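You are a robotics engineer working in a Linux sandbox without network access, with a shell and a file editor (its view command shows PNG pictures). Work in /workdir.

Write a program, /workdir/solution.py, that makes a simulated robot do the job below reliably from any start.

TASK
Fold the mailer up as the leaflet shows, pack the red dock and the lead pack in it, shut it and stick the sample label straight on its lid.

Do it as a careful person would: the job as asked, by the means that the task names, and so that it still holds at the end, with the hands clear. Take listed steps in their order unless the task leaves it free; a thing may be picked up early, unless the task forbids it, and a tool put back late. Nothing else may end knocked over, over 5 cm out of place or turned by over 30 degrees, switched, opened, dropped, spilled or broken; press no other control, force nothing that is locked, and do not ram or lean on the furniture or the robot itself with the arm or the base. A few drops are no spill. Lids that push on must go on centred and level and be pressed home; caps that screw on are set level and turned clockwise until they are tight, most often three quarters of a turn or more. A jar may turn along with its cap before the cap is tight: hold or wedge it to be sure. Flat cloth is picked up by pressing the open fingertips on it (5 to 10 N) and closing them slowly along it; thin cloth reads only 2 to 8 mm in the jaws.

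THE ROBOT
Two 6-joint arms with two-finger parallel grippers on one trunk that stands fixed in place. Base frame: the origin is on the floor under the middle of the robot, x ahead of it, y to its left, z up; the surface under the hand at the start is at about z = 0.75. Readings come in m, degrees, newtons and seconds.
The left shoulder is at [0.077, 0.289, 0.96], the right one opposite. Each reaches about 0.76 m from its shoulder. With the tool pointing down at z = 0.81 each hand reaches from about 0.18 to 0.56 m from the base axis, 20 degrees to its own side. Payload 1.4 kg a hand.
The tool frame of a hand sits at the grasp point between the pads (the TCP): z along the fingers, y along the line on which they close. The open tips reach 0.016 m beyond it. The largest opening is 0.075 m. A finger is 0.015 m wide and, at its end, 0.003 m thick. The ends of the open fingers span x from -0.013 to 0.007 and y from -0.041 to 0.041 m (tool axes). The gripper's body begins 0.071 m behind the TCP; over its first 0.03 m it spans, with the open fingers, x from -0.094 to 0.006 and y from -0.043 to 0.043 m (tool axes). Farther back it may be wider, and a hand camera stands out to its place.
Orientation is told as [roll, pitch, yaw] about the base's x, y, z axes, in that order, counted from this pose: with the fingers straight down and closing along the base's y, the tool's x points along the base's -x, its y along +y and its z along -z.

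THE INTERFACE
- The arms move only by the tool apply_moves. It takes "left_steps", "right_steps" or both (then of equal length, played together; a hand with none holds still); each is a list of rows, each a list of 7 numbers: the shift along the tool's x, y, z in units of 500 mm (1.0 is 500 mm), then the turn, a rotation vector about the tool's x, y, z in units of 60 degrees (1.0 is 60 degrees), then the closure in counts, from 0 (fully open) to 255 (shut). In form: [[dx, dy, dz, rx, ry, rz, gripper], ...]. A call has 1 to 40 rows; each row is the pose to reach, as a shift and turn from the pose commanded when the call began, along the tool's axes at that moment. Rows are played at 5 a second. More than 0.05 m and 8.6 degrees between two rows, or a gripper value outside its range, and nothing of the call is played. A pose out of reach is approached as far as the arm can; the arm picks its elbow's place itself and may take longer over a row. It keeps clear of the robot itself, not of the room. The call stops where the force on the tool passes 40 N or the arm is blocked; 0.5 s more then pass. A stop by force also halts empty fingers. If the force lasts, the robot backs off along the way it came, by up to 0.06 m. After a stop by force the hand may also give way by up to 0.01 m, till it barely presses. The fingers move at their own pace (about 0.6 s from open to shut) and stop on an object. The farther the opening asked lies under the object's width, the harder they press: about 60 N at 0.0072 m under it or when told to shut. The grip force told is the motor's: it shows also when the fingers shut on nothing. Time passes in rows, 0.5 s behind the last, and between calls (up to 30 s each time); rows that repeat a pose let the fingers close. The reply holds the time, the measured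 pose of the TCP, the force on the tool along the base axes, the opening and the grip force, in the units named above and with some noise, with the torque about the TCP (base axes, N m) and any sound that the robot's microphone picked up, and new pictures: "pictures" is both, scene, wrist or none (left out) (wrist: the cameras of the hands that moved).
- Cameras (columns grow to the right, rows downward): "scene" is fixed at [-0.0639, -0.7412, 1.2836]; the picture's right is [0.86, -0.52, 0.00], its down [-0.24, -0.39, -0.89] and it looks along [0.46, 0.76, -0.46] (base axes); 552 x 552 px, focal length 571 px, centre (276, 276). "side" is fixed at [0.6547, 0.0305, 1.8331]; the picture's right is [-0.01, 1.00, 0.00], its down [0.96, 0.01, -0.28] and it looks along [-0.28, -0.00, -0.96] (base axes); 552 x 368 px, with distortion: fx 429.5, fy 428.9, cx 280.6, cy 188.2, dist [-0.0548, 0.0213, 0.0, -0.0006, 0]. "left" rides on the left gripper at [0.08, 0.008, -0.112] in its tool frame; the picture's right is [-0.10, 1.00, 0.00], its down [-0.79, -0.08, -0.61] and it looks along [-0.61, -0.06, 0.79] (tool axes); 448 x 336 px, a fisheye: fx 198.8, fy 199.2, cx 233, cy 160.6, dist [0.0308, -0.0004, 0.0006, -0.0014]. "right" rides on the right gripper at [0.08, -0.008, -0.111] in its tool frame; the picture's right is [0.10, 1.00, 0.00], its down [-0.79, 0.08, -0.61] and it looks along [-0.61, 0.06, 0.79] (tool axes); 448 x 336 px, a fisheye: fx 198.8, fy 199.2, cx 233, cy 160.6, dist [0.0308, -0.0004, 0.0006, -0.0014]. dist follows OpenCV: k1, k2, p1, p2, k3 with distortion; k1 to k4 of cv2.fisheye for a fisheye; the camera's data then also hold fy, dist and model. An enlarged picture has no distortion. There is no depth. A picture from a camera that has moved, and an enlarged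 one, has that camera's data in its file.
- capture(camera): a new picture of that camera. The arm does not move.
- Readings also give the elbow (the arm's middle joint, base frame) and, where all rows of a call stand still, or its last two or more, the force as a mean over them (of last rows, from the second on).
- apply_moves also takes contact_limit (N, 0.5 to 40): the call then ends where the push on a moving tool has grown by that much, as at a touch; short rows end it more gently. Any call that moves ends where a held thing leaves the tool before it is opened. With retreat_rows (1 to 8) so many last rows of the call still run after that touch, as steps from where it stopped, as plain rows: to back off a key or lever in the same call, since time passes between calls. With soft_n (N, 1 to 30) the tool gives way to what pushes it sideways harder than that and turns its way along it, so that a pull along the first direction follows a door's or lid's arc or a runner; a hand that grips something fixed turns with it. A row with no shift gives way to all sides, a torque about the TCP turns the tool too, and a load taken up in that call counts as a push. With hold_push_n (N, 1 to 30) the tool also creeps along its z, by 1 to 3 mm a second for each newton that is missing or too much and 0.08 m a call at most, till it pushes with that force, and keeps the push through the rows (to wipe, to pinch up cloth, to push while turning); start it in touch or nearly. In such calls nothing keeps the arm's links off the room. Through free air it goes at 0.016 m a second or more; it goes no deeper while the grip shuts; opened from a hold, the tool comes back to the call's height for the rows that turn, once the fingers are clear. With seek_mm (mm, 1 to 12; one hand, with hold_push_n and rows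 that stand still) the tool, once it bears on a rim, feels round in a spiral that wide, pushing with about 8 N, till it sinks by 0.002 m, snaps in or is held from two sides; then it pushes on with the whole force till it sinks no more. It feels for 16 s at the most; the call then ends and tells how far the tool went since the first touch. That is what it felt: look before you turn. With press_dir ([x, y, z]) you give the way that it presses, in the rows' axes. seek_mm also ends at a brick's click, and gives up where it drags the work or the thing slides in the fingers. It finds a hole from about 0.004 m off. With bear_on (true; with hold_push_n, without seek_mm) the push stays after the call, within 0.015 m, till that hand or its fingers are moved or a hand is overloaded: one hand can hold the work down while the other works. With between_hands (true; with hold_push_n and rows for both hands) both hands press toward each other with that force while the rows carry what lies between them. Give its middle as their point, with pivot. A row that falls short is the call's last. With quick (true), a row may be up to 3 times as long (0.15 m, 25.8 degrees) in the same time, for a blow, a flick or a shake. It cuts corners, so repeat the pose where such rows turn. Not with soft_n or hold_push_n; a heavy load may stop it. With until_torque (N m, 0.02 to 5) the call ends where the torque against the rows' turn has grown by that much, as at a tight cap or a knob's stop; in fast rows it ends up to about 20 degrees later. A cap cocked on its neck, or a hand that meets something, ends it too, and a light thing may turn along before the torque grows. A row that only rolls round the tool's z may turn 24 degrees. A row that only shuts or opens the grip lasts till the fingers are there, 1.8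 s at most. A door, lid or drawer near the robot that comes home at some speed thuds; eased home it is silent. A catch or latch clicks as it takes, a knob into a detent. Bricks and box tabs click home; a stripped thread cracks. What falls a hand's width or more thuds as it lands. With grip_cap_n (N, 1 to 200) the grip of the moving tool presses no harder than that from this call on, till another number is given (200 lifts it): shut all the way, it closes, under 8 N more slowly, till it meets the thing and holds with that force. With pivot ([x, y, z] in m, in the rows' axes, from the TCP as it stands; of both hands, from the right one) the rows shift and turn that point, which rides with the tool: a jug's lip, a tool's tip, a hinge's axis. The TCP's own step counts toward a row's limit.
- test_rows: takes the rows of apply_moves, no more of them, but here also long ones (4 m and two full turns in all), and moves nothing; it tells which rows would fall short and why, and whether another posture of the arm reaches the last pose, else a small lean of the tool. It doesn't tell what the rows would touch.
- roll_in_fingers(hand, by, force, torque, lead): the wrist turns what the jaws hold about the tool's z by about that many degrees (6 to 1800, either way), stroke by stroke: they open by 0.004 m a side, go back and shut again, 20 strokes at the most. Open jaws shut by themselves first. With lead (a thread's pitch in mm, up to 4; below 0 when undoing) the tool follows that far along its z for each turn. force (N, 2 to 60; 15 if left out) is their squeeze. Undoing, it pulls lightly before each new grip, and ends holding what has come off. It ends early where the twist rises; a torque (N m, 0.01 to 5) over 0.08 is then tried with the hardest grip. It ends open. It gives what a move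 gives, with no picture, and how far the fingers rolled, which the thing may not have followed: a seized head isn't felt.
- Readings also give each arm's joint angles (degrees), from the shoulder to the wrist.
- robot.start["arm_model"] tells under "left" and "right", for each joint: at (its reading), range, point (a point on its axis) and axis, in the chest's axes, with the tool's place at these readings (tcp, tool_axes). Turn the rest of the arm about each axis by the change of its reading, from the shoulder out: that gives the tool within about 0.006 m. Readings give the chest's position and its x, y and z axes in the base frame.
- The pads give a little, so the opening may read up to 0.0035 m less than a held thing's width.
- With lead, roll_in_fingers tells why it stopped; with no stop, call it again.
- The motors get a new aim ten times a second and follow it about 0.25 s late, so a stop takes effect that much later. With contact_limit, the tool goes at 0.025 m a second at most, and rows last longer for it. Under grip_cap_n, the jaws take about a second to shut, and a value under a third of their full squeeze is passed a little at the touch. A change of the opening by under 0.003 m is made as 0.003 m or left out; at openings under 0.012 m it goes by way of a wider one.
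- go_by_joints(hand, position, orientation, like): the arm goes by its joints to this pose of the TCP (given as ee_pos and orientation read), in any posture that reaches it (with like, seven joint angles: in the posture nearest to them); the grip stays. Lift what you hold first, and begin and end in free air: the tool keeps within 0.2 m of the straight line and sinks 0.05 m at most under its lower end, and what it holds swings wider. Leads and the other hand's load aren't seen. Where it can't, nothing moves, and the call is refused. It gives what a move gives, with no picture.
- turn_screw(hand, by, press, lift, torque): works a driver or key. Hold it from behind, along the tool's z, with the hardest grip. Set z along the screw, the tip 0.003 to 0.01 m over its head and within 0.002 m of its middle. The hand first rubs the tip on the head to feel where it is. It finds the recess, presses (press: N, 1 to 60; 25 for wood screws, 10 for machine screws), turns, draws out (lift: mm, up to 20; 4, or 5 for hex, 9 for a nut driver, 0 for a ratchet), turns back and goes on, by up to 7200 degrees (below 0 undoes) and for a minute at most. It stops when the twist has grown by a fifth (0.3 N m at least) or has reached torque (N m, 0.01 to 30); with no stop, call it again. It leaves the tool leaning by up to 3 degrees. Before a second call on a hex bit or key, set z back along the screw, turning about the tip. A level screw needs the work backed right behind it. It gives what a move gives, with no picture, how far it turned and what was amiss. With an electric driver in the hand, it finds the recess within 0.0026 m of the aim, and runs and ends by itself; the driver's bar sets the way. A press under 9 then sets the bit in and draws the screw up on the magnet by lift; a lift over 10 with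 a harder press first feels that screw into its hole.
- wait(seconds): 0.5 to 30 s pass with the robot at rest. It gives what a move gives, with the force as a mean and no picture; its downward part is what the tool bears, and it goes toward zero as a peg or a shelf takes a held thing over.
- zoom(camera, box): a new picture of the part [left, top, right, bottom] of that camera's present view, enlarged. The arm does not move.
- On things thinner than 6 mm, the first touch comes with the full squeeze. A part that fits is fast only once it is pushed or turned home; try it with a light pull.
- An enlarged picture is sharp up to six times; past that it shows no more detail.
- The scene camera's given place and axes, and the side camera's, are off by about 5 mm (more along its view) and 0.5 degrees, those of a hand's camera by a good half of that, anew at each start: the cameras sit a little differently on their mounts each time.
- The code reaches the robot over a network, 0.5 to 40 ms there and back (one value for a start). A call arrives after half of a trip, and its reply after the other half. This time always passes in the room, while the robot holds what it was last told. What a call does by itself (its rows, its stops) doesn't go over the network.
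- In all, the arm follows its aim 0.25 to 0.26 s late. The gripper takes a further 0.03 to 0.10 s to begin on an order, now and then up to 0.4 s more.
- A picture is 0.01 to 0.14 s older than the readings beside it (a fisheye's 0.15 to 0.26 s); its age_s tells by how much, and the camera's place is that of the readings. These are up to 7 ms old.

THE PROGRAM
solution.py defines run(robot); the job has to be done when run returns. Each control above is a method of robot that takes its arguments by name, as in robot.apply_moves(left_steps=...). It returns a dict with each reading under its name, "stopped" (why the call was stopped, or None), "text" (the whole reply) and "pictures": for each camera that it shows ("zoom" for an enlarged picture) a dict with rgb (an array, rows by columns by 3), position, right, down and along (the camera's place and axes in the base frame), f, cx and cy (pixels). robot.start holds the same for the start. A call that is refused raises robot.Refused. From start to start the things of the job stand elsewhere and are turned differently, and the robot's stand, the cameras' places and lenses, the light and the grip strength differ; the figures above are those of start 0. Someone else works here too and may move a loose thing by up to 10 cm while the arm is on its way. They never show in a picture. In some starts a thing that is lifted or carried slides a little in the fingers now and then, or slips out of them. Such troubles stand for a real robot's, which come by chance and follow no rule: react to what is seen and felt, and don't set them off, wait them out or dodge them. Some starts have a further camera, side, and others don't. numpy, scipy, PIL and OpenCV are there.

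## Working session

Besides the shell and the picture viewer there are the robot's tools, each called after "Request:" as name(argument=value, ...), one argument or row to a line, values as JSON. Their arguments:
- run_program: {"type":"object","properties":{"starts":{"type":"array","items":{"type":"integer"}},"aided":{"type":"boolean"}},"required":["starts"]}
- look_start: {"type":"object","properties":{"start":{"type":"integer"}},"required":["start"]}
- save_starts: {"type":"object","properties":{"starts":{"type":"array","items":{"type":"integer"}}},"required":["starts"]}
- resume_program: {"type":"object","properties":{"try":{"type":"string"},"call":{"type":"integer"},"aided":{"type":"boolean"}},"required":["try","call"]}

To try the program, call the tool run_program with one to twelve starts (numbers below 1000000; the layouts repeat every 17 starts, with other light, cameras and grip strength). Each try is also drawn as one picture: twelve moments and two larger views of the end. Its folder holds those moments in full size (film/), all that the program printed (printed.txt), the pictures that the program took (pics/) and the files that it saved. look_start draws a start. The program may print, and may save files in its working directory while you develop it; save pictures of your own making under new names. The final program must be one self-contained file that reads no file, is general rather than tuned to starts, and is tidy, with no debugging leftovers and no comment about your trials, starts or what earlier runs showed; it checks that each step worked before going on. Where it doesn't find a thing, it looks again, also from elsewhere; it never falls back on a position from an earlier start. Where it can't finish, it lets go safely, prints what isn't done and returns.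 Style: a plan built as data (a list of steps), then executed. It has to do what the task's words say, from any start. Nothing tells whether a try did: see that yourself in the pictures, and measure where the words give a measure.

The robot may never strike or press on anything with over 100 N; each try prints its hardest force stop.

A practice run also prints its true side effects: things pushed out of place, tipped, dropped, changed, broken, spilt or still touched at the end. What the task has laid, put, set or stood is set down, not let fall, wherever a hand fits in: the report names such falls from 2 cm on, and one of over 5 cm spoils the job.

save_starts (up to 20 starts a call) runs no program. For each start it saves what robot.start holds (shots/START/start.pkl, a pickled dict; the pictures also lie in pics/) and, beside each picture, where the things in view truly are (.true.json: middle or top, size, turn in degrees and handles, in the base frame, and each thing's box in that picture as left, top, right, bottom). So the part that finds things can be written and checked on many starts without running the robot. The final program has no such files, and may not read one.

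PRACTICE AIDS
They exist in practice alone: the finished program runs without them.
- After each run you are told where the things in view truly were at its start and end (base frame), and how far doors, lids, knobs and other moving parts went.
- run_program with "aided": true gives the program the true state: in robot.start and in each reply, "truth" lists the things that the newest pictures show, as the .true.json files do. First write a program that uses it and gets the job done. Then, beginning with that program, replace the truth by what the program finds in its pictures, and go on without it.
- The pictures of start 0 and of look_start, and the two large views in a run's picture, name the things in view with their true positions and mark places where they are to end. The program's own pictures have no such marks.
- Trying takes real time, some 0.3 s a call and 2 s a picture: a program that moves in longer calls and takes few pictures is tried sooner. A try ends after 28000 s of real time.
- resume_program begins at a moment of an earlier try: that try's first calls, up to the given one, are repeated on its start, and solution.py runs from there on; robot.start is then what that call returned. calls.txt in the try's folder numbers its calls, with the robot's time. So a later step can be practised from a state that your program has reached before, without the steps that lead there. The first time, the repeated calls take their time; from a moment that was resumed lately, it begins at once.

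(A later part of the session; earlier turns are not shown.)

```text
While trying to raise the front wall: the right hand lost its way.
While trying to lift a wing: the left hand lost its way.
While trying to kink the right flap: the right hand lost its way.
While trying to pack the pack: the pack is not in the hand.
While trying to pack the pack: no hand gets at the pack.

start 143: the program ran to its end; ended at 1434 s after 781 calls; force stops 1, the hardest at 40 N; side effects: none; picture: runs/110_start143/film.png
truly, at the start (base frame, m): mailer middle [0.453, 0.157, 0.751], turned -102.0 degrees; red dock middle [0.5, -0.262, 0.778], turned 32.0 degrees; mailer inside top [0.457, 0.157, 0.752], turned -102.0 degrees; lead pack middle [0.455, -0.18, 0.764], turned 26.0 degrees; sample label middle [0.46, 0.447, 0.825], turned -57.0 degrees; mailer front wall middle [0.372, 0.174, 0.751], turned to 0.0 degrees (shut 90.0, open 0.0); mailer left front ear middle [0.394, 0.272, 0.751], turned to -0.0 degrees (shut 90.0, open 0.0); mailer right front ear middle [0.353, 0.075, 0.751], turned to -0.0 degrees (shut 90.0, open 0.0); mailer left outer wall middle [0.476, 0.268, 0.751], turned to -0.0 degrees (shut 90.0, open 0.0); mailer left wall top middle [0.482, 0.302, 0.751], turned to -0.0 degrees (shut 90.0, open 0.0); mailer left inner wall middle [0.489, 0.335, 0.751], turned to -0.0 degrees (shut 90.0, open 0.0); mailer right outer wall middle [0.43, 0.047, 0.751], turned to -0.0 degrees (shut 90.0, open 0.0); mailer back wall middle [0.534, 0.141, 0.751], turned to -0.0 degrees (shut 90.0, open 0.0); mailer left back ear middle [0.553, 0.24, 0.751], turned to 0.0 degrees (shut 90.0, open 0.0); mailer right wall top middle [0.423, 0.013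, 0.751], turned to -0.0 degrees (shut 90.0, open 0.0); mailer right inner wall middle [0.417, -0.02, 0.751], turned to -0.0 degrees (shut 90.0, open 0.0)
truly, at the end (base frame, m): mailer middle [0.416, 0.053, 0.751], turned -80.0 degrees; red dock middle [0.417, 0.08, 0.776], turned 100.0 degrees; mailer inside top [0.42, 0.054, 0.752], turned -80.0 degrees; lead pack middle [0.425, 0.03, 0.762], turned 101.0 degrees; sample label middle [0.421, 0.032, 0.814], turned -80.0 degrees; mailer left wall top middle [0.402, 0.131, 0.815], turned to 91.1 degrees (shut 90.0, open 0.0); mailer left front ear middle [0.374, 0.126, 0.782], turned to 89.5 degrees (shut 90.0, open 0.0); mailer left outer wall middle [0.402, 0.133, 0.783], turned to 89.6 degrees (shut 90.0, open 0.0); mailer left inner wall middle [0.403, 0.128, 0.784], turned to 88.3 degrees (shut 90.0, open 0.0); mailer left lid wing middle [0.405, 0.122, 0.789], turned to 96.9 degrees (shut 90.0, open 0.0); mailer left back ear middle [0.43, 0.136, 0.781], turned to 89.5 degrees (shut 90.0, open 0.0); sample tray middle [0.482, -0.255, 0.756], turned 27.0 degrees; mailer lid middle [0.416, 0.053, 0.813], turned to 91.5 degrees (shut 90.0, open 0.0); mailer front wall middle [0.366, 0.044, 0.783], turned to 89.4 degrees (shut 90.0, open 0.0); mailer tuck flap middle [0.368, 0.045, 0.782], turned to 88.1 degrees (shut 90.0, open 0.0); mailer right wall top middle [0.43, -0.024, 0.815], turned to 95.0 degrees (shut 90.0, open 0.0)
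truly, parts that move: mailer front wall turns from 90 (shut) to 0 (open) degrees: 0 at the start, 0 to 139.7 on the way, 89.4 at the end; mailer left front ear turns from 90 (shut) to 0 (open) degrees: -0 at the start, -4 to 146.1 on the way, 89.5 at the end; mailer right front ear turns from 90 (shut) to 0 (open) degrees: -0 at the start, -4 to 150.8 on the way, 89.5 at the end; mailer left outer wall turns from 90 (shut) to 0 (open) degrees: -0 at the start, -0 to 90.4 on the way, 89.6 at the end; mailer left wall top turns from 90 (shut) to 0 (open) degrees: -0 at the start, -0.1 to 91.4 on the way, 91.1 at the end; mailer left inner wall turns from 90 (shut) to 0 (open) degrees: -0 at the start, -0 to 139 on the way, 88.3 at the end; mailer right outer wall turns from 90 (shut) to 0 (open) degrees: -0 at the start, -0.6 to 91.7 on the way, 89.6 at the end; mailer back wall turns from 90 (shut) to 0 (open) degrees: -0 at the start, -0 to 150.2 on the way, 90.9 at the end
While trying to raise the front wall: the left hand lost its way.
While trying to raise the front wall: a move fell short: out of reach.
While trying to lift a wing: the left hand lost its way.
While trying to kink the right flap: the right hand lost its way.
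While trying to kink the right flap: the right hand lost its way.
While trying to stick the label on: a move fell short: out of reach.

start 144: the program ran to its end; ended at 1363 s after 771 calls; force stops 0; side effects: none; picture: runs/110_start144/film.png
truly, at the start (base frame, m): mailer middle [0.282, -0.112, 0.751], turned -110.0 degrees; red dock middle [0.355, -0.444, 0.778], turned 68.0 degrees; mailer inside top [0.285, -0.113, 0.752], turned -110.0 degrees; lead pack middle [0.271, -0.404, 0.764], turned 62.0 degrees; sample label middle [0.439, 0.223, 0.825], turned -112.0 degrees; sample tray middle [0.315, -0.424, 0.756], turned 65.0 degrees; mailer left front ear middle [0.239, 0.01, 0.751], turned to -0.0 degrees (shut 90.0, open 0.0); mailer left outer wall middle [0.32, -0.005, 0.751], turned to -0.0 degrees (shut 90.0, open 0.0); mailer left wall top middle [0.331, 0.027, 0.751], turned to -0.0 degrees (shut 90.0, open 0.0); mailer front wall middle [0.204, -0.084, 0.751], turned to 0.0 degrees (shut 90.0, open 0.0); mailer left inner wall middle [0.342, 0.059, 0.751], turned to -0.0 degrees (shut 90.0, open 0.0); mailer left back ear middle [0.392, -0.044, 0.751], turned to 0.0 degrees (shut 90.0, open 0.0); mailer right inner wall middle [0.221, -0.282, 0.751], turned to -0.0 degrees (shut 90.0, open 0.0); mailer right back ear middle [0.324, -0.234, 0.751], turned to 0.0 degrees (shut 90.0, open 0.0); mailer back wall middle [0.36, -0.14, 0.751], turned to -0.0 degrees (shut 90.0, open 0.0); mailer right lid wing middle [0.405, -0.258, 0.751], turned to 0.0 degrees (shut 90.0, open 0.0)
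truly, at the end (base frame, m): mailer middle [0.395, -0.017, 0.751], turned -90.0 degrees; red dock middle [0.401, 0.008, 0.776], turned 88.0 degrees; mailer inside top [0.399, -0.017, 0.752], turned -90.0 degrees; lead pack middle [0.402, -0.041, 0.762], turned 89.0 degrees; sample label middle [0.398, -0.038, 0.814], turned -90.0 degrees; mailer right wall top middle [0.395, -0.096, 0.815], turned to 91.2 degrees (shut 90.0, open 0.0); sample tray middle [0.315, -0.424, 0.756], turned 65.0 degrees; mailer right front ear middle [0.366, -0.096, 0.782], turned to 89.5 degrees (shut 90.0, open 0.0); mailer right outer wall middle [0.395, -0.098, 0.783], turned to 89.6 degrees (shut 90.0, open 0.0); label feeder middle [0.479, 0.207, 0.787], turned -112.0 degrees; mailer right inner wall middle [0.395, -0.093, 0.784], turned to 88.2 degrees (shut 90.0, open 0.0); mailer right lid wing middle [0.396, -0.087, 0.789], turned to 96.1 degrees (shut 90.0, open 0.0); mailer left wall top middle [0.395, 0.061, 0.815], turned to 94.9 degrees (shut 90.0, open 0.0); mailer left front ear middle [0.366, 0.061, 0.782], turned to 89.5 degrees (shut 90.0, open 0.0); mailer left outer wall middle [0.395, 0.064, 0.783], turned to 89.6 degrees (shut 90.0, open 0.0); mailer left inner wall middle [0.395, 0.059, 0.783], turned to 84.4 degrees (shut 90.0, open 0.0)
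truly, parts that move: mailer left front ear turns from 90 (shut) to 0 (open) degrees: -0 at the start, -13.7 to 150 on the way, 89.5 at the end; mailer left outer wall turns from 90 (shut) to 0 (open) degrees: -0 at the start, -0 to 90.4 on the way, 89.6 at the end; mailer left wall top turns from 90 (shut) to 0 (open) degrees: -0 at the start, -0 to 96.2 on the way, 94.9 at the end; mailer front wall turns from 90 (shut) to 0 (open) degrees: 0 at the start, 0 to 144.8 on the way, 89.4 at the end; mailer left inner wall turns from 90 (shut) to 0 (open) degrees: -0 at the start, -0 to 139.7 on the way, 84.4 at the end; mailer left back ear turns from 90 (shut) to 0 (open) degrees: 0 at the start, -27.7 to 148 on the way, 89.5 at the end; mailer right inner wall turns from 90 (shut) to 0 (open) degrees: -0 at the start, -0 to 130.6 on the way, 88.2 at the end; mailer right back ear turns from 90 (shut) to 0 (open) degrees: 0 at the start, -27.7 to 147 on the way, 89.4 at the end

start 146: the program ran to its end; ended at 444 s after 268 calls; force stops 0; side effects: none; picture: runs/110_start146/film.png
truly, at the start (base frame, m): mailer middle [0.288, 0.114, 0.751], turned -62.0 degrees; red dock middle [0.484, -0.221, 0.778], turned 28.0 degrees; mailer inside top [0.291, 0.116, 0.752], turned -62.0 degrees; lead pack middle [0.445, -0.137, 0.764], turned 22.0 degrees; sample label middle [0.218, 0.475, 0.825], turned -91.0 degrees; mailer left back ear middle [0.312, 0.241, 0.751], turned to 0.0 degrees (shut 90.0, open 0.0); mailer left lid wing middle [0.389, 0.277, 0.751], turned to 0.0 degrees (shut 90.0, open 0.0); mailer left wall top middle [0.219, 0.244, 0.751], turned to -0.0 degrees (shut 90.0, open 0.0); mailer left outer wall middle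 [0.235, 0.214, 0.751], turned to -0.0 degrees (shut 90.0, open 0.0); mailer left inner wall middle [0.203, 0.273, 0.751], turned to -0.0 degrees (shut 90.0, open 0.0); label feeder middle [0.261, 0.474, 0.787], turned -91.0 degrees; mailer back wall middle [0.361, 0.153, 0.751], turned to -0.0 degrees (shut 90.0, open 0.0); mailer lid middle [0.434, 0.191, 0.751], turned to -0.0 degrees (shut 90.0, open 0.0); mailer tuck flap middle [0.503, 0.228, 0.751], turned to -0.0 degrees (shut 90.0, open 0.0); mailer left front ear middle [0.169, 0.165, 0.751], turned to -0.0 degrees (shut 90.0, open 0.0); sample tray middle [0.465, -0.18, 0.756], turned 25.0 degrees
truly, at the end (base frame, m): mailer middle [0.289, 0.113, 0.751], turned -62.0 degrees; red dock middle [0.484, -0.221, 0.778], turned 28.0 degrees; mailer inside top [0.292, 0.114, 0.752], turned -62.0 degrees; lead pack middle [0.445, -0.137, 0.764], turned 22.0 degrees; sample label middle [0.218, 0.475, 0.825], turned -91.0 degrees; mailer left back ear middle [0.313, 0.24, 0.751], turned to 0.0 degrees (shut 90.0, open 0.0); mailer left wall top middle [0.219, 0.243, 0.751], turned to -0.0 degrees (shut 90.0, open 0.0); mailer left inner wall middle [0.203, 0.272, 0.751], turned to -0.0 degrees (shut 90.0, open 0.0); mailer left outer wall middle [0.235, 0.212, 0.751], turned to 0.0 degrees (shut 90.0, open 0.0); mailer left lid wing middle [0.389, 0.275, 0.751], turned to 0.0 degrees (shut 90.0, open 0.0); mailer back wall middle [0.362, 0.152, 0.751], turned to 0.0 degrees (shut 90.0, open 0.0); label feeder middle [0.261, 0.474, 0.787], turned -91.0 degrees; mailer left front ear middle [0.169, 0.163, 0.752], turned to 0.0 degrees (shut 90.0, open 0.0); mailer lid middle [0.434, 0.19, 0.751], turned to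 -0.0 degrees (shut 90.0, open 0.0); sample tray middle [0.465, -0.18, 0.756], turned 25.0 degrees; mailer front wall middle [0.216, 0.074, 0.752], turned to 1.0 degrees (shut 90.0, open 0.0)
truly, parts that move: mailer left back ear turns from 90 (shut) to 0 (open) degrees: 0 at the start, 0 to 0 on the way, 0 at the end; mailer left lid wing turns from 90 (shut) to 0 (open) degrees: 0 at the start, 0 to 0 on the way, 0 at the end; mailer left wall top turns from 90 (shut) to 0 (open) degrees: -0 at the start, -0 to -0 on the way, -0 at the end; mailer left outer wall turns from 90 (shut) to 0 (open) degrees: -0 at the start, -0 to -0 on the way, 0 at the end; mailer left inner wall turns from 90 (shut) to 0 (open) degrees: -0 at the start, -0 to -0 on the way, -0 at the end; mailer back wall turns from 90 (shut) to 0 (open) degrees: -0 at the start, -0 to -0 on the way, 0 at the end; mailer lid turns from 90 (shut) to 0 (open) degrees: -0 at the start, -0 to -0 on the way, -0 at the end; mailer tuck flap turns from 90 (shut) to 0 (open) degrees: -0 at the start, -0 to -0 on the way, -0 at the end
While trying to raise the front wall: the right hand lost its way.
While trying to raise the front wall: the right hand lost its way.
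While trying to raise the front wall: the right hand lost its way.
While trying to raise the front wall: the right hand lost its way.
While trying to raise the front wall: the right hand lost its way.
While trying to raise the front wall: the right hand lost its way.
While trying to raise the front wall: the right hand lost its way.
While trying to raise the front wall: the right hand lost its way.
While trying to raise the front wall: the right hand lost its way.
While trying to raise the front wall: the right hand lost its way.
While trying to raise the front wall: the right hand lost its way.
While trying to raise the front wall: the right hand lost its way.
While trying to raise the front wall: the right hand lost its way.
While trying to raise the front wall: the right hand lost its way.
Stopped: no try to raise the front wall worked. Not done: raise the front wall, set the front wall upright, lift a wing, raise the back wall, fold in the left back ear, fold in the right back ear, fold in the left front ear, fold in the right front ear, kink the right flap, straighten the front wall, straighten the back wall, roll in the right wall, kink the left flap, straighten the front wall, straighten the back wall, roll in the left wall, bend the tuck, bend the left wing, crease the left wing, bend the right wing, crease the right wing, place the mailer for packing, pack the pack, pack the dock, crease the left wing anew, crease the right wing anew, place the mailer for the label, stand the lid up, shut the lid, stick the label on, press the label down.

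start 147: the program ran to its end; ended at 1678 s after 925 calls; force stops 0; side effects: none; picture: runs/110_start147/film.png
truly, at the start (base frame, m): mailer middle [0.299, -0.054, 0.751], turned -118.0 degrees; red dock middle [0.29, -0.374, 0.778], turned -72.0 degrees; mailer inside top [0.303, -0.056, 0.752], turned -118.0 degrees; lead pack middle [0.38, -0.35, 0.764], turned -78.0 degrees; sample label middle [0.424, 0.238, 0.825], turned -80.0 degrees; mailer left front ear middle [0.276, 0.073, 0.751], turned to -0.0 degrees (shut 90.0, open 0.0); mailer right back ear middle [0.323, -0.182, 0.751], turned to 0.0 degrees (shut 90.0, open 0.0); mailer front wall middle [0.227, -0.015, 0.751], turned to 0.0 degrees (shut 90.0, open 0.0); mailer left outer wall middle [0.353, 0.045, 0.751], turned to -0.0 degrees (shut 90.0, open 0.0); mailer right lid wing middle [0.399, -0.218, 0.751], turned to 0.0 degrees (shut 90.0, open 0.0); mailer right wall top middle [0.23, -0.184, 0.751], turned to -0.0 degrees (shut 90.0, open 0.0); mailer right inner wall middle [0.214, -0.214, 0.751], turned to -0.0 degrees (shut 90.0, open 0.0); mailer left wall top middle [0.369, 0.075, 0.751], turned to -0.0 degrees (shut 90.0, open 0.0); mailer right outer wall middle [0.246, -0.154, 0.751], turned to -0.0 degrees (shut 90.0, open 0.0); sample tray middle [0.333, -0.362, 0.756], turned -75.0 degrees; mailer left inner wall middle [0.385, 0.105, 0.751], turned to -0.0 degrees (shut 90.0, open 0.0)
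truly, at the end (base frame, m): mailer middle [0.381, -0.002, 0.751], turned -94.0 degrees; red dock middle [0.391, 0.02, 0.776], turned -93.0 degrees; mailer inside top [0.385, -0.003, 0.752], turned -94.0 degrees; lead pack middle [0.381, -0.029, 0.762], turned -94.0 degrees; sample label middle [0.378, -0.022, 0.814], turned -93.0 degrees; sample tray middle [0.334, -0.362, 0.756], turned -75.0 degrees; label feeder middle [0.467, 0.246, 0.787], turned -80.0 degrees; mailer right wall top middle [0.376, -0.081, 0.815], turned to 92.8 degrees (shut 90.0, open 0.0); mailer left wall top middle [0.386, 0.076, 0.815], turned to 94.8 degrees (shut 90.0, open 0.0); mailer right front ear middle [0.348, -0.079, 0.782], turned to 89.5 degrees (shut 90.0, open 0.0); mailer right outer wall middle [0.376, -0.083, 0.783], turned to 89.6 degrees (shut 90.0, open 0.0); mailer right inner wall middle [0.377, -0.078, 0.784], turned to 86.6 degrees (shut 90.0, open 0.0); mailer right lid wing middle [0.378, -0.071, 0.789], turned to 98.3 degrees (shut 90.0, open 0.0); mailer left front ear middle [0.357, 0.078, 0.782], turned to 89.5 degrees (shut 90.0, open 0.0); mailer left outer wall middle [0.386, 0.079, 0.783], turned to 89.6 degrees (shut 90.0, open 0.0); mailer left inner wall middle [0.386, 0.073, 0.783], turned to 84.6 degrees (shut 90.0, open 0.0)
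truly, parts that move: mailer left front ear turns from 90 (shut) to 0 (open) degrees: -0 at the start, -14.1 to 147.1 on the way, 89.5 at the end; mailer right back ear turns from 90 (shut) to 0 (open) degrees: 0 at the start, -53.4 to 147 on the way, 89.4 at the end; mailer front wall turns from 90 (shut) to 0 (open) degrees: 0 at the start, 0 to 145 on the way, 89.4 at the end; mailer left outer wall turns from 90 (shut) to 0 (open) degrees: -0 at the start, -0 to 90.4 on the way, 89.6 at the end; mailer right lid wing turns from 90 (shut) to 0 (open) degrees: 0 at the start, 0 to 166.6 on the way, 98.3 at the end; mailer right wall top turns from 90 (shut) to 0 (open) degrees: -0 at the start, -0 to 93.3 on the way, 92.8 at the end; mailer right inner wall turns from 90 (shut) to 0 (open) degrees: -0 at the start, -0 to 137.9 on the way, 86.6 at the end; mailer left wall top turns from 90 (shut) to 0 (open) degrees: -0 at the start, -0 to 96.2 on the way, 94.8 at the end
While trying to raise the front wall: the left hand lost its way.
While trying to raise the front wall: the left hand lost its way.
While trying to raise the front wall: the left hand lost its way.
While trying to raise the front wall: the left hand lost its way.
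While trying to raise the front wall: the left hand lost its way.
While trying to raise the front wall: the left hand lost its way.
While trying to raise the front wall: the left hand lost its way.

start 150: the program ran to its end; ended at 1139 s after 653 calls; force stops 0; side effects: sample label is still touched; picture: runs/110_start150/film.png
truly, at the start (base frame, m): mailer middle [0.462, 0.048, 0.751], turned -126.0 degrees; red dock middle [0.529, -0.246, 0.778], turned 157.0 degrees; mailer inside top [0.465, 0.046, 0.752], turned -126.0 degrees; lead pack middle [0.488, -0.33, 0.764], turned 151.0 degrees; sample label middle [0.478, 0.387, 0.825], turned -117.0 degrees; mailer right inner wall middle [0.355, -0.097, 0.751], turned to -0.0 degrees (shut 90.0, open 0.0); mailer front wall middle [0.395, 0.097, 0.751], turned to 0.0 degrees (shut 90.0, open 0.0); mailer right wall top middle [0.375, -0.07, 0.751], turned to -0.0 degrees (shut 90.0, open 0.0); mailer right front ear middle [0.336, 0.015, 0.751], turned to -0.0 degrees (shut 90.0, open 0.0); mailer right outer wall middle [0.395, -0.043, 0.751], turned to -0.0 degrees (shut 90.0, open 0.0); mailer left front ear middle [0.456, 0.178, 0.751], turned to -0.0 degrees (shut 90.0, open 0.0); mailer right back ear middle [0.468, -0.081, 0.751], turned to 0.0 degrees (shut 90.0, open 0.0); mailer left outer wall middle [0.529, 0.14, 0.751], turned to -0.0 degrees (shut 90.0, open 0.0); mailer right lid wing middle [0.538, -0.127, 0.751], turned to 0.0 degrees (shut 90.0, open 0.0); mailer left wall top middle [0.549, 0.167, 0.751], turned to -0.0 degrees (shut 90.0, open 0.0); mailer back wall middle [0.529, -0.001, 0.751], turned to -0.0 degrees (shut 90.0, open 0.0)
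truly, at the end (base frame, m): mailer middle [0.431, -0.043, 0.751], turned -116.0 degrees; red dock middle [0.448, -0.022, 0.776], turned 66.0 degrees; mailer inside top [0.435, -0.045, 0.752], turned -116.0 degrees; lead pack middle [0.424, -0.067, 0.762], turned 64.0 degrees; sample label middle [0.478, 0.384, 0.904], turned -117.0 degrees; mailer lid middle [0.431, -0.043, 0.813], turned to 91.5 degrees (shut 90.0, open 0.0); label feeder middle [0.516, 0.367, 0.787], turned -117.0 degrees; mailer right wall top middle [0.397, -0.114, 0.815], turned to 92.9 degrees (shut 90.0, open 0.0); mailer left wall top middle [0.466, 0.027, 0.815], turned to 94.8 degrees (shut 90.0, open 0.0); mailer back wall middle [0.477, -0.065, 0.783], turned to 90.9 degrees (shut 90.0, open 0.0); mailer right lid wing middle [0.401, -0.107, 0.789], turned to 96.0 degrees (shut 90.0, open 0.0); mailer left lid wing middle [0.462, 0.019, 0.789], turned to 96.6 degrees (shut 90.0, open 0.0); mailer tuck flap middle [0.387, -0.022, 0.782], turned to 88.1 degrees (shut 90.0, open 0.0); mailer front wall middle [0.385, -0.021, 0.783], turned to 89.4 degrees (shut 90.0, open 0.0); mailer right inner wall middle [0.398, -0.112, 0.784], turned to 86.5 degrees (shut 90.0, open 0.0); mailer left inner wall middle [0.464, 0.025, 0.783], turned to 84.5 degrees (shut 90.0, open 0.0)
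truly, parts that move: mailer right inner wall turns from 90 (shut) to 0 (open) degrees: -0 at the start, -0 to 129.8 on the way, 86.5 at the end; mailer front wall turns from 90 (shut) to 0 (open) degrees: 0 at the start, 0 to 148.4 on the way, 89.4 at the end; mailer right wall top turns from 90 (shut) to 0 (open) degrees: -0 at the start, -0 to 93.1 on the way, 92.9 at the end; mailer right front ear turns from 90 (shut) to 0 (open) degrees: -0 at the start, -25.4 to 153.1 on the way, 89.5 at the end; mailer right outer wall turns from 90 (shut) to 0 (open) degrees: -0 at the start, -0 to 90.4 on the way, 89.6 at the end; mailer left front ear turns from 90 (shut) to 0 (open) degrees: -0 at the start, -25.4 to 150.4 on the way, 89.5 at the end; mailer right back ear turns from 90 (shut) to 0 (open) degrees: 0 at the start, -22.7 to 153.7 on the way, 89.5 at the end; mailer left outer wall turns from 90 (shut) to 0 (open) degrees: -0 at the start, -0 to 90.4 on the way, 89.6 at the end

start 151: the program ran to its end; ended at 1370 s after 764 calls; force stops 0; side effects: none; picture: runs/110_start151/film.png
truly, at the start (base frame, m): mailer middle [0.344, 0.068, 0.751], turned -74.0 degrees; red dock middle [0.565, -0.26, 0.778], turned 112.0 degrees; mailer inside top [0.347, 0.069, 0.752], turned -74.0 degrees; lead pack middle [0.477, -0.291, 0.764], turned 106.0 degrees; sample label middle [0.384, 0.352, 0.825], turned -101.0 degrees; mailer left front ear middle [0.238, 0.143, 0.751], turned to -0.0 degrees (shut 90.0, open 0.0); mailer front wall middle [0.264, 0.045, 0.751], turned to 0.0 degrees (shut 90.0, open 0.0); mailer left outer wall middle [0.312, 0.177, 0.751], turned to -0.0 degrees (shut 90.0, open 0.0); mailer left wall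 top middle [0.303, 0.21, 0.751], turned to -0.0 degrees (shut 90.0, open 0.0); mailer left inner wall middle [0.294, 0.242, 0.751], turned to -0.0 degrees (shut 90.0, open 0.0); mailer left back ear middle [0.394, 0.187, 0.751], turned to 0.0 degrees (shut 90.0, open 0.0); mailer right front ear middle [0.293, -0.051, 0.751], turned to -0.0 degrees (shut 90.0, open 0.0); mailer back wall middle [0.423, 0.091, 0.751], turned to -0.0 degrees (shut 90.0, open 0.0); mailer right outer wall middle [0.375, -0.041, 0.751], turned to -0.0 degrees (shut 90.0, open 0.0); mailer right wall top middle [0.384, -0.073, 0.751], turned to -0.0 degrees (shut 90.0, open 0.0); mailer right back ear middle [0.449, -0.006, 0.751], turned to 0.0 degrees (shut 90.0, open 0.0)
truly, at the end (base frame, m): mailer middle [0.387, -0.014, 0.751], turned -94.0 degrees; red dock middle [0.4, 0.01, 0.776], turned 86.0 degrees; mailer inside top [0.391, -0.014, 0.752], turned -94.0 degrees; lead pack middle [0.399, -0.038, 0.762], turned 86.0 degrees; sample label middle [0.383, -0.033, 0.814], turned -93.0 degrees; label feeder middle [0.426, 0.344, 0.787], turned -100.0 degrees; mailer right wall top middle [0.382, -0.092, 0.815], turned to 91.3 degrees (shut 90.0, open 0.0); mailer right front ear middle [0.353, -0.09, 0.782], turned to 89.5 degrees (shut 90.0, open 0.0); mailer right outer wall middle [0.382, -0.095, 0.783], turned to 89.6 degrees (shut 90.0, open 0.0); mailer left wall top middle [0.393, 0.065, 0.815], turned to 95.0 degrees (shut 90.0, open 0.0); mailer right inner wall middle [0.382, -0.089, 0.784], turned to 88.1 degrees (shut 90.0, open 0.0); mailer right lid wing middle [0.383, -0.084, 0.789], turned to 94.4 degrees (shut 90.0, open 0.0); mailer left front ear middle [0.364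, 0.067, 0.782], turned to 89.5 degrees (shut 90.0, open 0.0); mailer right back ear middle [0.41, -0.094, 0.781], turned to 89.5 degrees (shut 90.0, open 0.0); mailer left outer wall middle [0.393, 0.067, 0.783], turned to 89.6 degrees (shut 90.0, open 0.0); mailer left inner wall middle [0.392, 0.062, 0.783], turned to 84.3 degrees (shut 90.0, open 0.0)
truly, parts that move: mailer left front ear turns from 90 (shut) to 0 (open) degrees: -0 at the start, -25.7 to 149.3 on the way, 89.5 at the end; mailer front wall turns from 90 (shut) to 0 (open) degrees: 0 at the start, 0 to 148.5 on the way, 89.4 at the end; mailer left outer wall turns from 90 (shut) to 0 (open) degrees: -0 at the start, -0 to 90.4 on the way, 89.6 at the end; mailer left wall top turns from 90 (shut) to 0 (open) degrees: -0 at the start, -0.1 to 96.2 on the way, 95 at the end; mailer left inner wall turns from 90 (shut) to 0 (open) degrees: -0 at the start, -0.1 to 139.7 on the way, 84.3 at the end; mailer left back ear turns from 90 (shut) to 0 (open) degrees: 0 at the start, -45.3 to 152.3 on the way, 89.5 at the end; mailer right front ear turns from 90 (shut) to 0 (open) degrees: -0 at the start, -25.7 to 153.4 on the way, 89.5 at the end; mailer back wall turns from 90 (shut) to 0 (open) degrees: -0 at the start, -0 to 154.2 on the way, 90.9 at the end
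While trying to raise the front wall: the right hand lost its way.
While trying to raise the front wall: the right hand lost its way.

start 154: the program ran to its end; ended at 1230 s after 684 calls; force stops 0; side effects: none; picture: runs/110_start154/film.png
truly, at the start (base frame, m): mailer middle [0.475, 0.033, 0.751], turned -146.0 degrees; red dock middle [0.435, -0.323, 0.778], turned 87.0 degrees; mailer inside top [0.477, 0.03, 0.752], turned -146.0 degrees; lead pack middle [0.342, -0.313, 0.764], turned 81.0 degrees; sample label middle [0.56, 0.38, 0.825], turned -138.0 degrees; mailer right inner wall middle [0.324, -0.067, 0.751], turned to -0.0 degrees (shut 90.0, open 0.0); mailer right wall top middle [0.352, -0.049, 0.751], turned to -0.0 degrees (shut 90.0, open 0.0); mailer right outer wall middle [0.381, -0.029, 0.751], turned to -0.0 degrees (shut 90.0, open 0.0); mailer right back ear middle [0.436, -0.09, 0.751], turned to 0.0 degrees (shut 90.0, open 0.0); mailer right lid wing middle [0.487, -0.158, 0.751], turned to 0.0 degrees (shut 90.0, open 0.0); sample tray middle [0.39, -0.318, 0.756], turned 84.0 degrees; mailer right front ear middle [0.346, 0.045, 0.751], turned to -0.0 degrees (shut 90.0, open 0.0); mailer back wall middle [0.521, -0.036, 0.751], turned to -0.0 degrees (shut 90.0, open 0.0); mailer lid middle [0.566, -0.104, 0.751], turned to -0.0 degrees (shut 90.0, open 0.0); mailer front wall middle [0.429, 0.102, 0.751], turned to 0.0 degrees (shut 90.0, open 0.0); dustpan middle [0.181, 0.803, 0.88], turned -12.0 degrees
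truly, at the end (base frame, m): mailer middle [0.426, -0.05, 0.751], turned -126.0 degrees; red dock middle [0.448, -0.038, 0.776], turned 54.0 degrees; mailer inside top [0.429, -0.053, 0.752], turned -126.0 degrees; lead pack middle [0.418, -0.076, 0.762], turned 53.0 degrees; sample label middle [0.42, -0.063, 0.814], turned -125.0 degrees; mailer right wall top middle [0.38, -0.114, 0.815], turned to 92.4 degrees (shut 90.0, open 0.0); sample tray middle [0.39, -0.318, 0.756], turned 84.0 degrees; mailer right outer wall middle [0.379, -0.116, 0.783], turned to 89.6 degrees (shut 90.0, open 0.0); mailer right back ear middle [0.403, -0.131, 0.781], turned to 89.5 degrees (shut 90.0, open 0.0); mailer right inner wall middle [0.382, -0.112, 0.784], turned to 87.0 degrees (shut 90.0, open 0.0); mailer right lid wing middle [0.386, -0.108, 0.789], turned to 95.7 degrees (shut 90.0, open 0.0); mailer right front ear middle [0.357, -0.097, 0.782], turned to 89.5 degrees (shut 90.0, open 0.0); mailer lid middle [0.426, -0.051, 0.813], turned to 91.5 degrees (shut 90.0, open 0.0); mailer back wall middle [0.467, -0.08, 0.783], turned to 90.9 degrees (shut 90.0, open 0.0); mailer tuck flap middle [0.386, -0.022, 0.782], turned to 88.1 degrees (shut 90.0, open 0.0); mailer front wall middle [0.384, -0.02, 0.783], turned to 89.4 degrees (shut 90.0, open 0.0)
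truly, parts that move: mailer right inner wall turns from 90 (shut) to 0 (open) degrees: -0 at the start, -0 to 134.7 on the way, 87 at the end; mailer right wall top turns from 90 (shut) to 0 (open) degrees: -0 at the start, -0 to 92.6 on the way, 92.4 at the end; mailer right outer wall turns from 90 (shut) to 0 (open) degrees: -0 at the start, -0 to 90.4 on the way, 89.6 at the end; mailer right back ear turns from 90 (shut) to 0 (open) degrees: 0 at the start, -39.7 to 151.9 on the way, 89.5 at the end; mailer right lid wing turns from 90 (shut) to 0 (open) degrees: 0 at the start, 0 to 164.6 on the way, 95.7 at the end; mailer right front ear turns from 90 (shut) to 0 (open) degrees: -0 at the start, -19.4 to 149.7 on the way, 89.5 at the end; mailer back wall turns from 90 (shut) to 0 (open) degrees: -0 at the start, -0 to 152.9 on the way, 90.9 at the end; mailer lid turns from 90 (shut) to 0 (open) degrees: -0 at the start, -97.4 to 91.5 on the way, 91.5 at the end
While trying to raise the front wall: the left hand lost its way.
```

```bash
cd /workdir; cp -r src old/src_110
tail -22 runs/110_start150/log.txt | cut -c1-200; echo; grep -v "^  key\|^why" runs/110_start146/log.txt | sed -n 1,60p | cut -c1-160
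```

```text
     4 @645 [-9. -4. -6.] [] 92/88/97/96 [90, 90, 90, 90] 89/91/97/96 w 26 20
     5 @646 [-4. -3. -1.] [] 92/88/97/96 [90, 90, 90, 90] 89/91/97/96 w 26 8
     6 @647 [-5. -4. -0.] [] 92/88/97/96 [90, 90, 90, 90] 89/91/97/96 w 26 0
     7 @648 [-4. -3. -1.] [] 92/88/97/96 [90, 90, 90, 90] 89/91/97/96 w 26 0
     8 @649 [2. 1. 4.] [] 92/88/97/96 [90, 90, 90, 90] 89/91/97/96 w 26 0
     9 @650 [2. 1. 4.] [] 92/88/97/96 [90, 90, 90, 90] 89/91/97/96 w 26 0
     10 @651 [2. 2. 4.] [] 92/88/97/96 [90, 90, 90, 90] 89/91/97/96 w 26 0
     11 @652 [ 1. -0.  4.] [] 92/88/97/96 [90, 90, 90, 90] 89/91/97/96 w 26 0
     12 @653 [2. 1. 5.] [] 92/88/97/96 [90, 90, 90, 90] 89/91/97/96 w 26 0
Traceback (most recent call last):
  File "solution.py", line 2915, in run
    try: main(robot)
  File "solution.py", line 2932, in main
    execute(rig,PLAN)
  File "solution.py", line 2767, in execute
    attempt(rig, step)
  File "solution.py", line 2750, in attempt
    step.act(rig, *step.arguments)
  File "solution.py", line 2583, in stick_label
    stroke = laying(arm, room, arm.load[1]).choose(room)
AttributeError: 'NoneType' object has no attribute 'load'


## find the blank
cal 12 2 0.7428323461604486 [np.int64(0), np.int64(0)]
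fixed True
fixed True
   find dock 0.6
   find label 2.7
   find pack 3.0
## raise the front wall
   plan right 3 0.75 [ 1.7  0.6  0.4 -0.  -2. ] 0.05 [-0.5 -0.3 -1.   0.2  0.7]
   near 0.53 [ 3.4 -1.2 -0.3] [ 0.3  0.8 -0. ]
    feel [2.8]
    feel [ 3.3 -2.9]
     8 @49 [-1.  0.  3.] [0.] 2 [6] 2/0/0/0 w 49 50
     9 @50 [-48.  -6. -20.] [0.6] 1 [13] 1/0/0/0 w 49 50
TROUBLE the right hand lost its way
== @58 t89 q0.55/1  M 284 114 27
## raise the front wall
   plan right 3 0.81 [ 1.6  0.3  1.1 -0.2 -2.1] 0.0 [-0.7  0.8 -0.3  0.6  0.4]
   near 0.52 [ 2.3 -0.6 -0.3] [ 0.2  0.9 -0. ]
    feel [3.2]
    feel [ 3.8 -3.4]
     8 @64 [-1.  1.  3.] [0.] 2 [6] 2/0/0/0 w 50 50
     9 @65 [-47.  -6. -20.] [0.6] 1 [13] 1/0/0/0 w 50 50
TROUBLE the right hand lost its way
== @73 t115 q0.55/1  M 284 114 27
## raise the front wall
   plan right 3 0.76 [ 1.7  0.6  1.1  0.1 -2. ] 0.04 [-0.9  0.1 -0.7 -0.   0.1]
   near 0.53 [ 2.8 -1.1 -4.4] [-0.7 -0.1  0.1]
    feel [-0.7]
    feel [ 3.4 -4.4]
     8 @80 [-1.  1.  3.] [0.] 2 [6] 2/0/0/0 w 50 50
     9 @81 [-47.  -6. -21.] [0.6] 1 [13] 1/0/0/0 w 49 50
TROUBLE the right hand lost its way
== @89 t142 q0.55/1 FEL=2 M 283 114 27
## raise the front wall
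   plan right 3 0.8 [ 1.7  0.6  0.3  0.2 -2.2] 0.1 [-0.6  0.5 -0.5 -0.   0.6]
   near 0.52 [ 2.5 -0.3 -0.7] [ 0.1  0.8 -0. ]
    feel [2.8]
    feel [ 3.9 -2.8]
     8 @96 [-1.  1.  3.] [0.] 2 [6] 2/0/0/0 w 50 50
     9 @97 [-47.  -6. -20.] [0.5] 1 [13] 1/0/0/0 w 49 50
TROUBLE the right hand lost its way
== @105 t170 q0.57/1 FEL=2 FER=2 M 284 114 27
## raise the front wall
   plan right 3 0.84 [ 1.6  0.6  0.3 -0.3 -2. ] 0.25 [-0.5  0.1 -0.7  0.3  0.7]
   near 0.56 [ 2.4 -0.7 -0.7] [-0.1  0.8 -0. ]
    feel [2.6]
    feel [ 3.6 -3.8]
     8 @112 [-1.  0.  2.] [0.] 2 [6] 2/0/0/0 w 49 50
     9 @113 [-49.  -7. -19.] [0.4] 1 [13] 1/0/0/0 w 49 50
TROUBLE the right hand lost its way
== @121 t197 q0.55/1 FEL=2 M 284 114 27
## raise the front wall
   plan right 3 0.8 [ 1.6  0.6  0.4  0.4 -2.3] 0.22 [-0.6  0.9 -0.3  0.5  0.1]
   near 0.53 [ 2.3 -0.5 -0.5] [ 0.2  0.8 -0. ]
    feel [3.]
    feel [ 3.6 -3.4]
     8 @128 [-1.  0.  2.] [0.] 2 [6] 2/0/0/0 w 50 50
     9 @129 [-49.  -6. -20.] [0.4] 1 [13] 1/0/0/0 w 49 50
TROUBLE the right hand lost its way
```

```bash
cd /workdir && cat src/f_rig.py
```

```text
# ---------------------------------------------------------------- motion
NO_PUSH, FULL_SQUEEZE = np.zeros(3), 200
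LEANS = rot(unit(RANDOM.standard_normal((1500, 3))), np.linspace(0, 45, 1500))


class Arm:
    """One arm: its readings, its command, and how its true pose differs from what is read."""

    def __init__(self, hand, reading):
        self.hand, self.s = hand, SIDE[hand]
        self.offset, self.lean, self.mount = np.zeros(6), np.zeros(6), np.eye(4)
        self.opening, self.sent_opening, self.at_work = OPEN, OPEN, False
        self.load, self.load_line = None, None      # what it carries, and points along its middle in the hand's frame
        self.update(reading)
        self.relax()

    def update(self, reading):
        h = self.hand
        self.told = pose(tool_axes(*reading[h + '_orientation']), reading[h + '_ee_pos']) @ TIP
        self.q = ik(h, self.told)
        self.width = reading[h + '_gripper_width']
        self.force = np.array(reading[h + '_contact_force'], float)

    def relax(self):
        """The command has become the measured pose."""
        self.command, self.aim, self.push, self.queue = self.q.copy(), self.q.copy(), NO_PUSH, np.zeros((0, 7))

    def error(self, q, lean=0.0):
        return self.offset + SAG * gravity_load(self.hand, q) - BACKLASH * lean

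    def true_pose(self, q, lean=0.0):
        return fk(self.hand, q + self.error(q, lean))

    @property
    def pose(self):
        return self.true_pose(self.q, self.lean)

    @property
    def goal(self):
        return self.true_pose(self.aim)

    def solve(self, T):
        """Joint readings at which the hand truly is at T."""
        q = ik(self.hand, T)
        return q - self.error(q)

    def within_reach(self, T, margin=8):
        """T, leaned about the fingertips no more than the arm needs, or None."""
        leaned = pose(LEANS @ T[:3, :3], T[:3, 3])
        fine = joint_margin(self.solve(leaned)) > margin
        return leaned[fine.argmax()] if fine.any() else None

    def bodies(self, T=None, opening=None, push=None):
        """The arm's balls where it truly is and where its command lies."""
        T, opening, push = (self.goal, self.opening, self.push) if T is None else (T, opening, push)
        q = self.solve(T)
        return arm_balls(self.hand, np.stack([ik(self.hand, T), q + give(self.hand, q, push)]), opening)

    def commands(self, q, openings, pushes):
        """The joint command for each step of a way: led by friction and by the push."""
        leans, last = [], self.aim if self.push.any() or len(self.queue) else self.q
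        for step in q:
            self.lean = np.clip(self.lean + (step - last) / np.radians(0.2), -1, 1)
            leans.append(self.lean)
            last = step
        self.aim, self.push, self.opening = q[-1], pushes[-1], openings[-1]
        return np.c_[q + (0.85 * FRICTION + BACKLASH) * np.array(leans) + give(self.hand, q, pushes), openings]

    def queued(self, count=0):
        """The last command sent and those that wait, the last one repeated till so many wait."""
        rows = np.r_[[[*self.command, self.sent_opening]], self.queue]
        return rows[np.minimum(np.arange(max(count + 1, len(rows))), len(rows) - 1)]

    def rows(self, count):
        """Takes so many commands off the queue, as rows."""
        commands, self.queue = self.queued(count)[1:count + 1], self.queue[count:]
        D = TIP @ inv(fk(self.hand, self.command)) @ fk(self.hand, commands[:, :6]) @ inv(TIP)
        self.command, self.sent_opening = commands[-1, :6], commands[-1, 6]
        closure = np.clip(255 * (1 - commands[:, 6] / OPEN), 0, 255)
        return np.c_[D[:, :3, 3] / 0.5, np.degrees(log_rot(D[:, :3, :3])) / 60, closure].tolist()


def resample(values, counts):
    """Each stretch between two rows of values cut into so many steps."""
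    return np.concatenate([np.linspace(a, b, n + 1)[1:] for a, b, n in zip(values, values[1:], counts)])


def steps_for(poses, step, turn):
    distance, angle = gap(poses[:-1], poses[1:])
    return np.ceil(np.maximum(np.maximum(distance / step, angle / turn), 1e-6)).astype(int)


class Rig:
    """Both arms, the cameras and the room."""

    def __init__(self, robot):
        self.robot, self.reply, self.room, self.clicks, self.squeeze = robot, robot.start, Room(), 0, FULL_SQUEEZE
        self.arms = {hand: Arm(hand, robot.start) for hand in SIDE}
        self.left, self.right = self.arms.values()

    def other(self, arm):
        return self.right if arm is self.left else self.left

    def call(self, name, **arguments):
        try:
            reply = getattr(self.robot, name)(**arguments)
        except self.robot.Refused as refusal:
            if name == 'apply_moves':
                self.relax()
            raise Trouble('a call was refused: %s' % refusal) from None
        if 'left_ee_pos' in reply:
            for line in reply['text'].split('\n'):  # DEV
                if line and not line.startswith(('t:', 'left_', 'right_', 'chest', 'left joints', 'right joints', 'stops so')):  # DEV
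                    log('   !', self.robot.n, line[:170])  # DEV
            self.reply = reply
            self.clicks += len(re.findall('heard:.*click', reply['text']))
            for arm in self.arms.values():
                arm.update(reply)
        return reply

    def enqueue(self, arm, commands):
        """Queues joint commands in rows that are short enough, as early as the other arm's queue leaves room for them."""
        other, commands = self.other(arm), np.r_[arm.queued()[-1:], commands]
        for step, turn in ((0.046, 8.2), (0.049, 8.5)):
            commands = np.r_[commands[:1], resample(commands, steps_for(fk(arm.hand, commands[:, :6]) @ inv(TIP), step, turn))]
        commands = commands[1:]
        start, theirs = len(arm.queue), other.queue[len(arm.queue):]
        if len(theirs):
            mine, theirs = arm_balls(arm.hand, commands[:, :6], commands[:, 6]), arm_balls(other.hand, theirs[:, :6], theirs[:, 6])
            apart = np.array([(norm(theirs[:, :, None] - balls) - RADII[:, None] - RADII).min((1, 2)) for balls in mine])
            row, their_row = np.nonzero(apart < np.minimum(0.03, apart[:, -1:] - 0.003))
            start += min(max(their_row - row + 3, default=0), len(theirs))
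        arm.queue = np.r_[arm.queued(start)[1:], commands]

    def flush(self):
        """Plays all that is queued. Card that gives way between the fingers ends a call and drops both commands, but not the move."""
        while count := min(40, max(len(arm.queue) for arm in self.arms.values())):
            queues = {arm: arm.queued() for arm in self.arms.values()}
            reply = self.call('apply_moves', **{arm.hand + '_steps': arm.rows(count) for arm in queues if len(arm.queue)}, grip_cap_n=self.squeeze)
            if gave_way := re.search(r'row (\d+).*left the tool', reply['stopped'] or ''):
                for arm in queues:
                    arm.command, arm.queue = arm.q.copy(), arm.queue[:0]
                for arm, queue in queues.items():
                    self.enqueue(arm, queue[min(int(gave_way[1]), len(queue) - 1):])
            elif reply['stopped'] or 'out of reach' in reply['text']:
                self.relax()
                raise Trouble('a move fell short: %s' % (reply['stopped'] or 'out of reach'))

    def relax(self):
        """Sends each hand to where it is, so that its command is known again."""
        for hand, arm in self.arms.items():
            with contextlib.suppress(Trouble):
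                self.call('go_by_joints', hand=hand, position=list(self.reply[hand + '_ee_pos']), orientation=list(self.reply[hand + '_orientation']))
            arm.relax()

    def wait(self, seconds):
        self.flush()
        self.call('wait', seconds=seconds)

    def move(self, arm, poses, opening=None, push=NO_PUSH, step=0.028, turn=5.0):
        """Queues straight lines through the poses, leaning a little at the end of its reach."""
        poses = np.r_[[arm.goal], np.reshape(poses, (-1, 4, 4))]
        for k in np.nonzero(joint_margin(arm.solve(poses)) < 1.5)[0]:
            if k and (leaned := arm.within_reach(poses[k], 2.5)) is not None and gap(leaned, poses[k])[1] < 8:
                poses[k] = leaned
        extras = np.zeros((len(poses), 7))
        extras[0], extras[1:, 0], extras[1:, 1:] = [arm.opening, *wrench(arm.push)], arm.opening if opening is None else opening, wrench(push)
        change, swing = np.diff(extras, axis=0), np.degrees(abs(np.diff(arm.solve(poses), axis=0))).max(1)
        counts = np.ceil(np.max([steps_for(poses, step, turn), norm(change[:, 1:4] / [2.5, 2.5, 5.5]), abs(change[:, 0]) / 0.014, swing / 6], 0)).astype(int)
        q = arm.solve(np.concatenate([blend(A, B, np.arange(1, n + 1) / n) for A, B, n in zip(poses, poses[1:], counts)]))
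        if joint_margin(q).min() < 1:
            raise Trouble('the %s hand cannot reach %s' % (arm.hand, np.round(poses[-1, :3, 3], 2)))
        extras = resample(extras, counts)
        self.enqueue(arm, arm.commands(q, extras[:, 0], extras[:, 1:]))

    def travel(self, arm, T, opening=None, touching=()):
        """Queues a curve through free air to T that keeps the arm and its load clear, and the load no lower than at its ends."""
        opening = arm.opening if opening is None else opening
        first, last, others = arm.aim, arm.solve(T), Sweep(self.other(arm).bodies())
        if joint_margin(last) < 1:
            raise Trouble('the %s hand cannot reach %s' % (arm.hand, np.round(T[:3, 3], 2)))
        scale = np.radians([12, 12, 15, 15, 15, 20])

        def curve(X, t):
            t = t[:, None]
            return first + (last - first) * t + 3 * t * (1 - t) * scale * ((1 - t) * X[:, None, :6] + t * X[:, None, 6:])

        def opening_at(t):
            return arm.opening + (opening - arm.opening) * np.clip(3 * t - 1, 0, 1)

        def tightness(X):
            t = (1 - np.cos(np.linspace(0, np.pi, 22))) / 2
            q = curve(X, t)
            balls = arm_balls(arm.hand, q + arm.error((first + last) / 2), opening_at(t))
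            balls = balls.reshape(-1, *balls.shape[2:])
            tight = np.max([self.room.crowding(balls, touching=touching), others.crowding(balls), near_trunk(balls)], 0).reshape(len(X), -1)
            tips = balls[:, 0].reshape(len(X), -1, 3)
            away = np.minimum(norm(tips - tips[:, :1]), norm(tips - tips[:, -1:]))
            loose = self.room.crowding(balls - np.clip(0.3 * away, 0, 0.02).reshape(-1, 1, 1) * EZ, touching=touching).reshape(len(X), -1)
            parts = [tight, 0.6 * np.minimum(loose, 1.5), strain(q)]
            if arm.load:
                parts.append((tips[:, [0, -1], 2].min(1, keepdims=True) - tips[..., 2]) / 0.018)
            if arm.load and arm.load_line is not None:
                line = apply(arm.true_pose(q.reshape(-1, 6)), arm.load_line[None])
                parts.append(0.9 * np.tanh((0.05 - self.room.distances(line)[1].min((0, 2))) / 0.02).reshape(len(X), -1))
            return np.max(parts, 0)

        def cost(X):
            tight = tightness(X)
            return (tight ** 2).max(1) + (tight ** 2).mean(1) + 0.01 * (X ** 2).sum(1)
        x = np.zeros(12)
        straight = tightness(x[None])[0]
        if straight.max() > max(0.3, straight[0], straight[-1]) + 0.05:
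            x = search(cost, 12, count=24, rounds=6)[1]
            if tightness(x[None]).max() > max(0.92, straight[0] + 0.1):
                raise Trouble('no way for the %s hand to %s' % (arm.hand, np.round(T[:3, 3], 2)))
        t = np.linspace(0, 1, 41)
        distance, angle = gap(*(lambda P: (P[:-1], P[1:]))(fk(arm.hand, curve(x[None], t)[0])))
        length = np.r_[0, np.cumsum(np.maximum(distance / 0.038, angle / 7.0) + 1e-6)]
        n = int(np.ceil(length[-1])) + 1
        even = np.arange(1, n + 1) / n
        t = np.interp(length[-1] * (even - 0.1 * np.sin(2 * np.pi * even) / np.pi), length, t)
        self.enqueue(arm, arm.commands(curve(x[None], t)[0], opening_at(t), np.zeros((n, 3))))

    def free_pose(self, arm, T, others=None):
        """The pose nearest to T in which the arm has room, or None."""
        T = arm.within_reach(T)
        if T is None:
            return None
        others = others or Sweep(self.other(arm).bodies())

        def poses(X):
            return shift(0.02 * X[..., :3]) @ T @ pose(rv(0.2 * X[..., 3:]), np.zeros(3))

        def tightness(X):
            q = ik(arm.hand, poses(X))
            balls = arm_balls(arm.hand, q, OPEN)
            return np.max([strain(q - arm.offset), self.room.crowding(balls), others.crowding(balls), near_trunk(balls)], 0)
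        if tightness(np.zeros((1, 6))) < 0.4:
            return T
        x = search(lambda X: 30 * tightness(X) ** 2 + (X ** 2).sum(1), 6, count=30, rounds=5)[1]
        return poses(x) if tightness(x[None]) < 0.6 else None

    def rise(self, arm, height=0.05):
        """Draws the hand back along its fingers and upward."""
        T = arm.goal
        T = shift(height * unit(EZ - T[:3, 2])) @ T
        leaned = arm.within_reach(T, 3)
        self.move(arm, T if leaned is None else leaned, step=0.015)

    def clear_way(self, arm, bodies):
        """Sends the arm toward its home if it stands where the other one is to go."""
        sweep = Sweep(bodies)
        if sweep.crowding(arm.bodies()).max() > 0:
            T = self.free_pose(arm, home_pose(arm), sweep)
            self.travel(arm, home_pose(arm) if T is None else T)

    def grip(self, arm, opening, squeeze=FULL_SQUEEZE):
        """The squeeze holds till the next grip."""
        self.flush()
        self.squeeze = squeeze
        self.move(arm, [arm.goal] * 3, opening, arm.push)
        self.flush()

    def calm(self, arm):
        """Queues a rest that is long enough for a sharp picture."""
        self.move(arm, [arm.goal] * 3)

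    def settle(self, arm, tolerance=0.0012, tries=3):
        """Nudges each joint until the hand is where it was sent."""
        self.flush()
        for _ in range(tries):
            if gap(arm.pose, arm.goal)[0] < tolerance:
                break
            miss = arm.aim + BACKLASH * arm.lean - arm.q
            onward = miss * arm.lean > 0
            back = ~onward & (np.abs(miss) > np.radians([0.3, 0.15, 0.17, 0.3, 0.4, 0.6]))
            arm.lean = np.where(back, np.sign(miss), arm.lean)
            lead = arm.command + miss * (onward | back) + back * (1.5 * FRICTION + 2 * BACKLASH) * arm.lean
            self.enqueue(arm, [[*lead, arm.opening]])
            self.flush()

    def hand_view(self, arm, box=None):
        """A picture from a hand at rest, placed by the arm's true pose."""
        self.flush()
        if box is None:
            view = View(self.call('capture', camera=arm.hand)['pictures'][arm.hand])
        else:
            view = View(self.call('zoom', camera=arm.hand, box=list(box))['pictures']['zoom'])
        view.T = arm.pose @ arm.mount @ inv(arm.told) @ view.told
        return view
```

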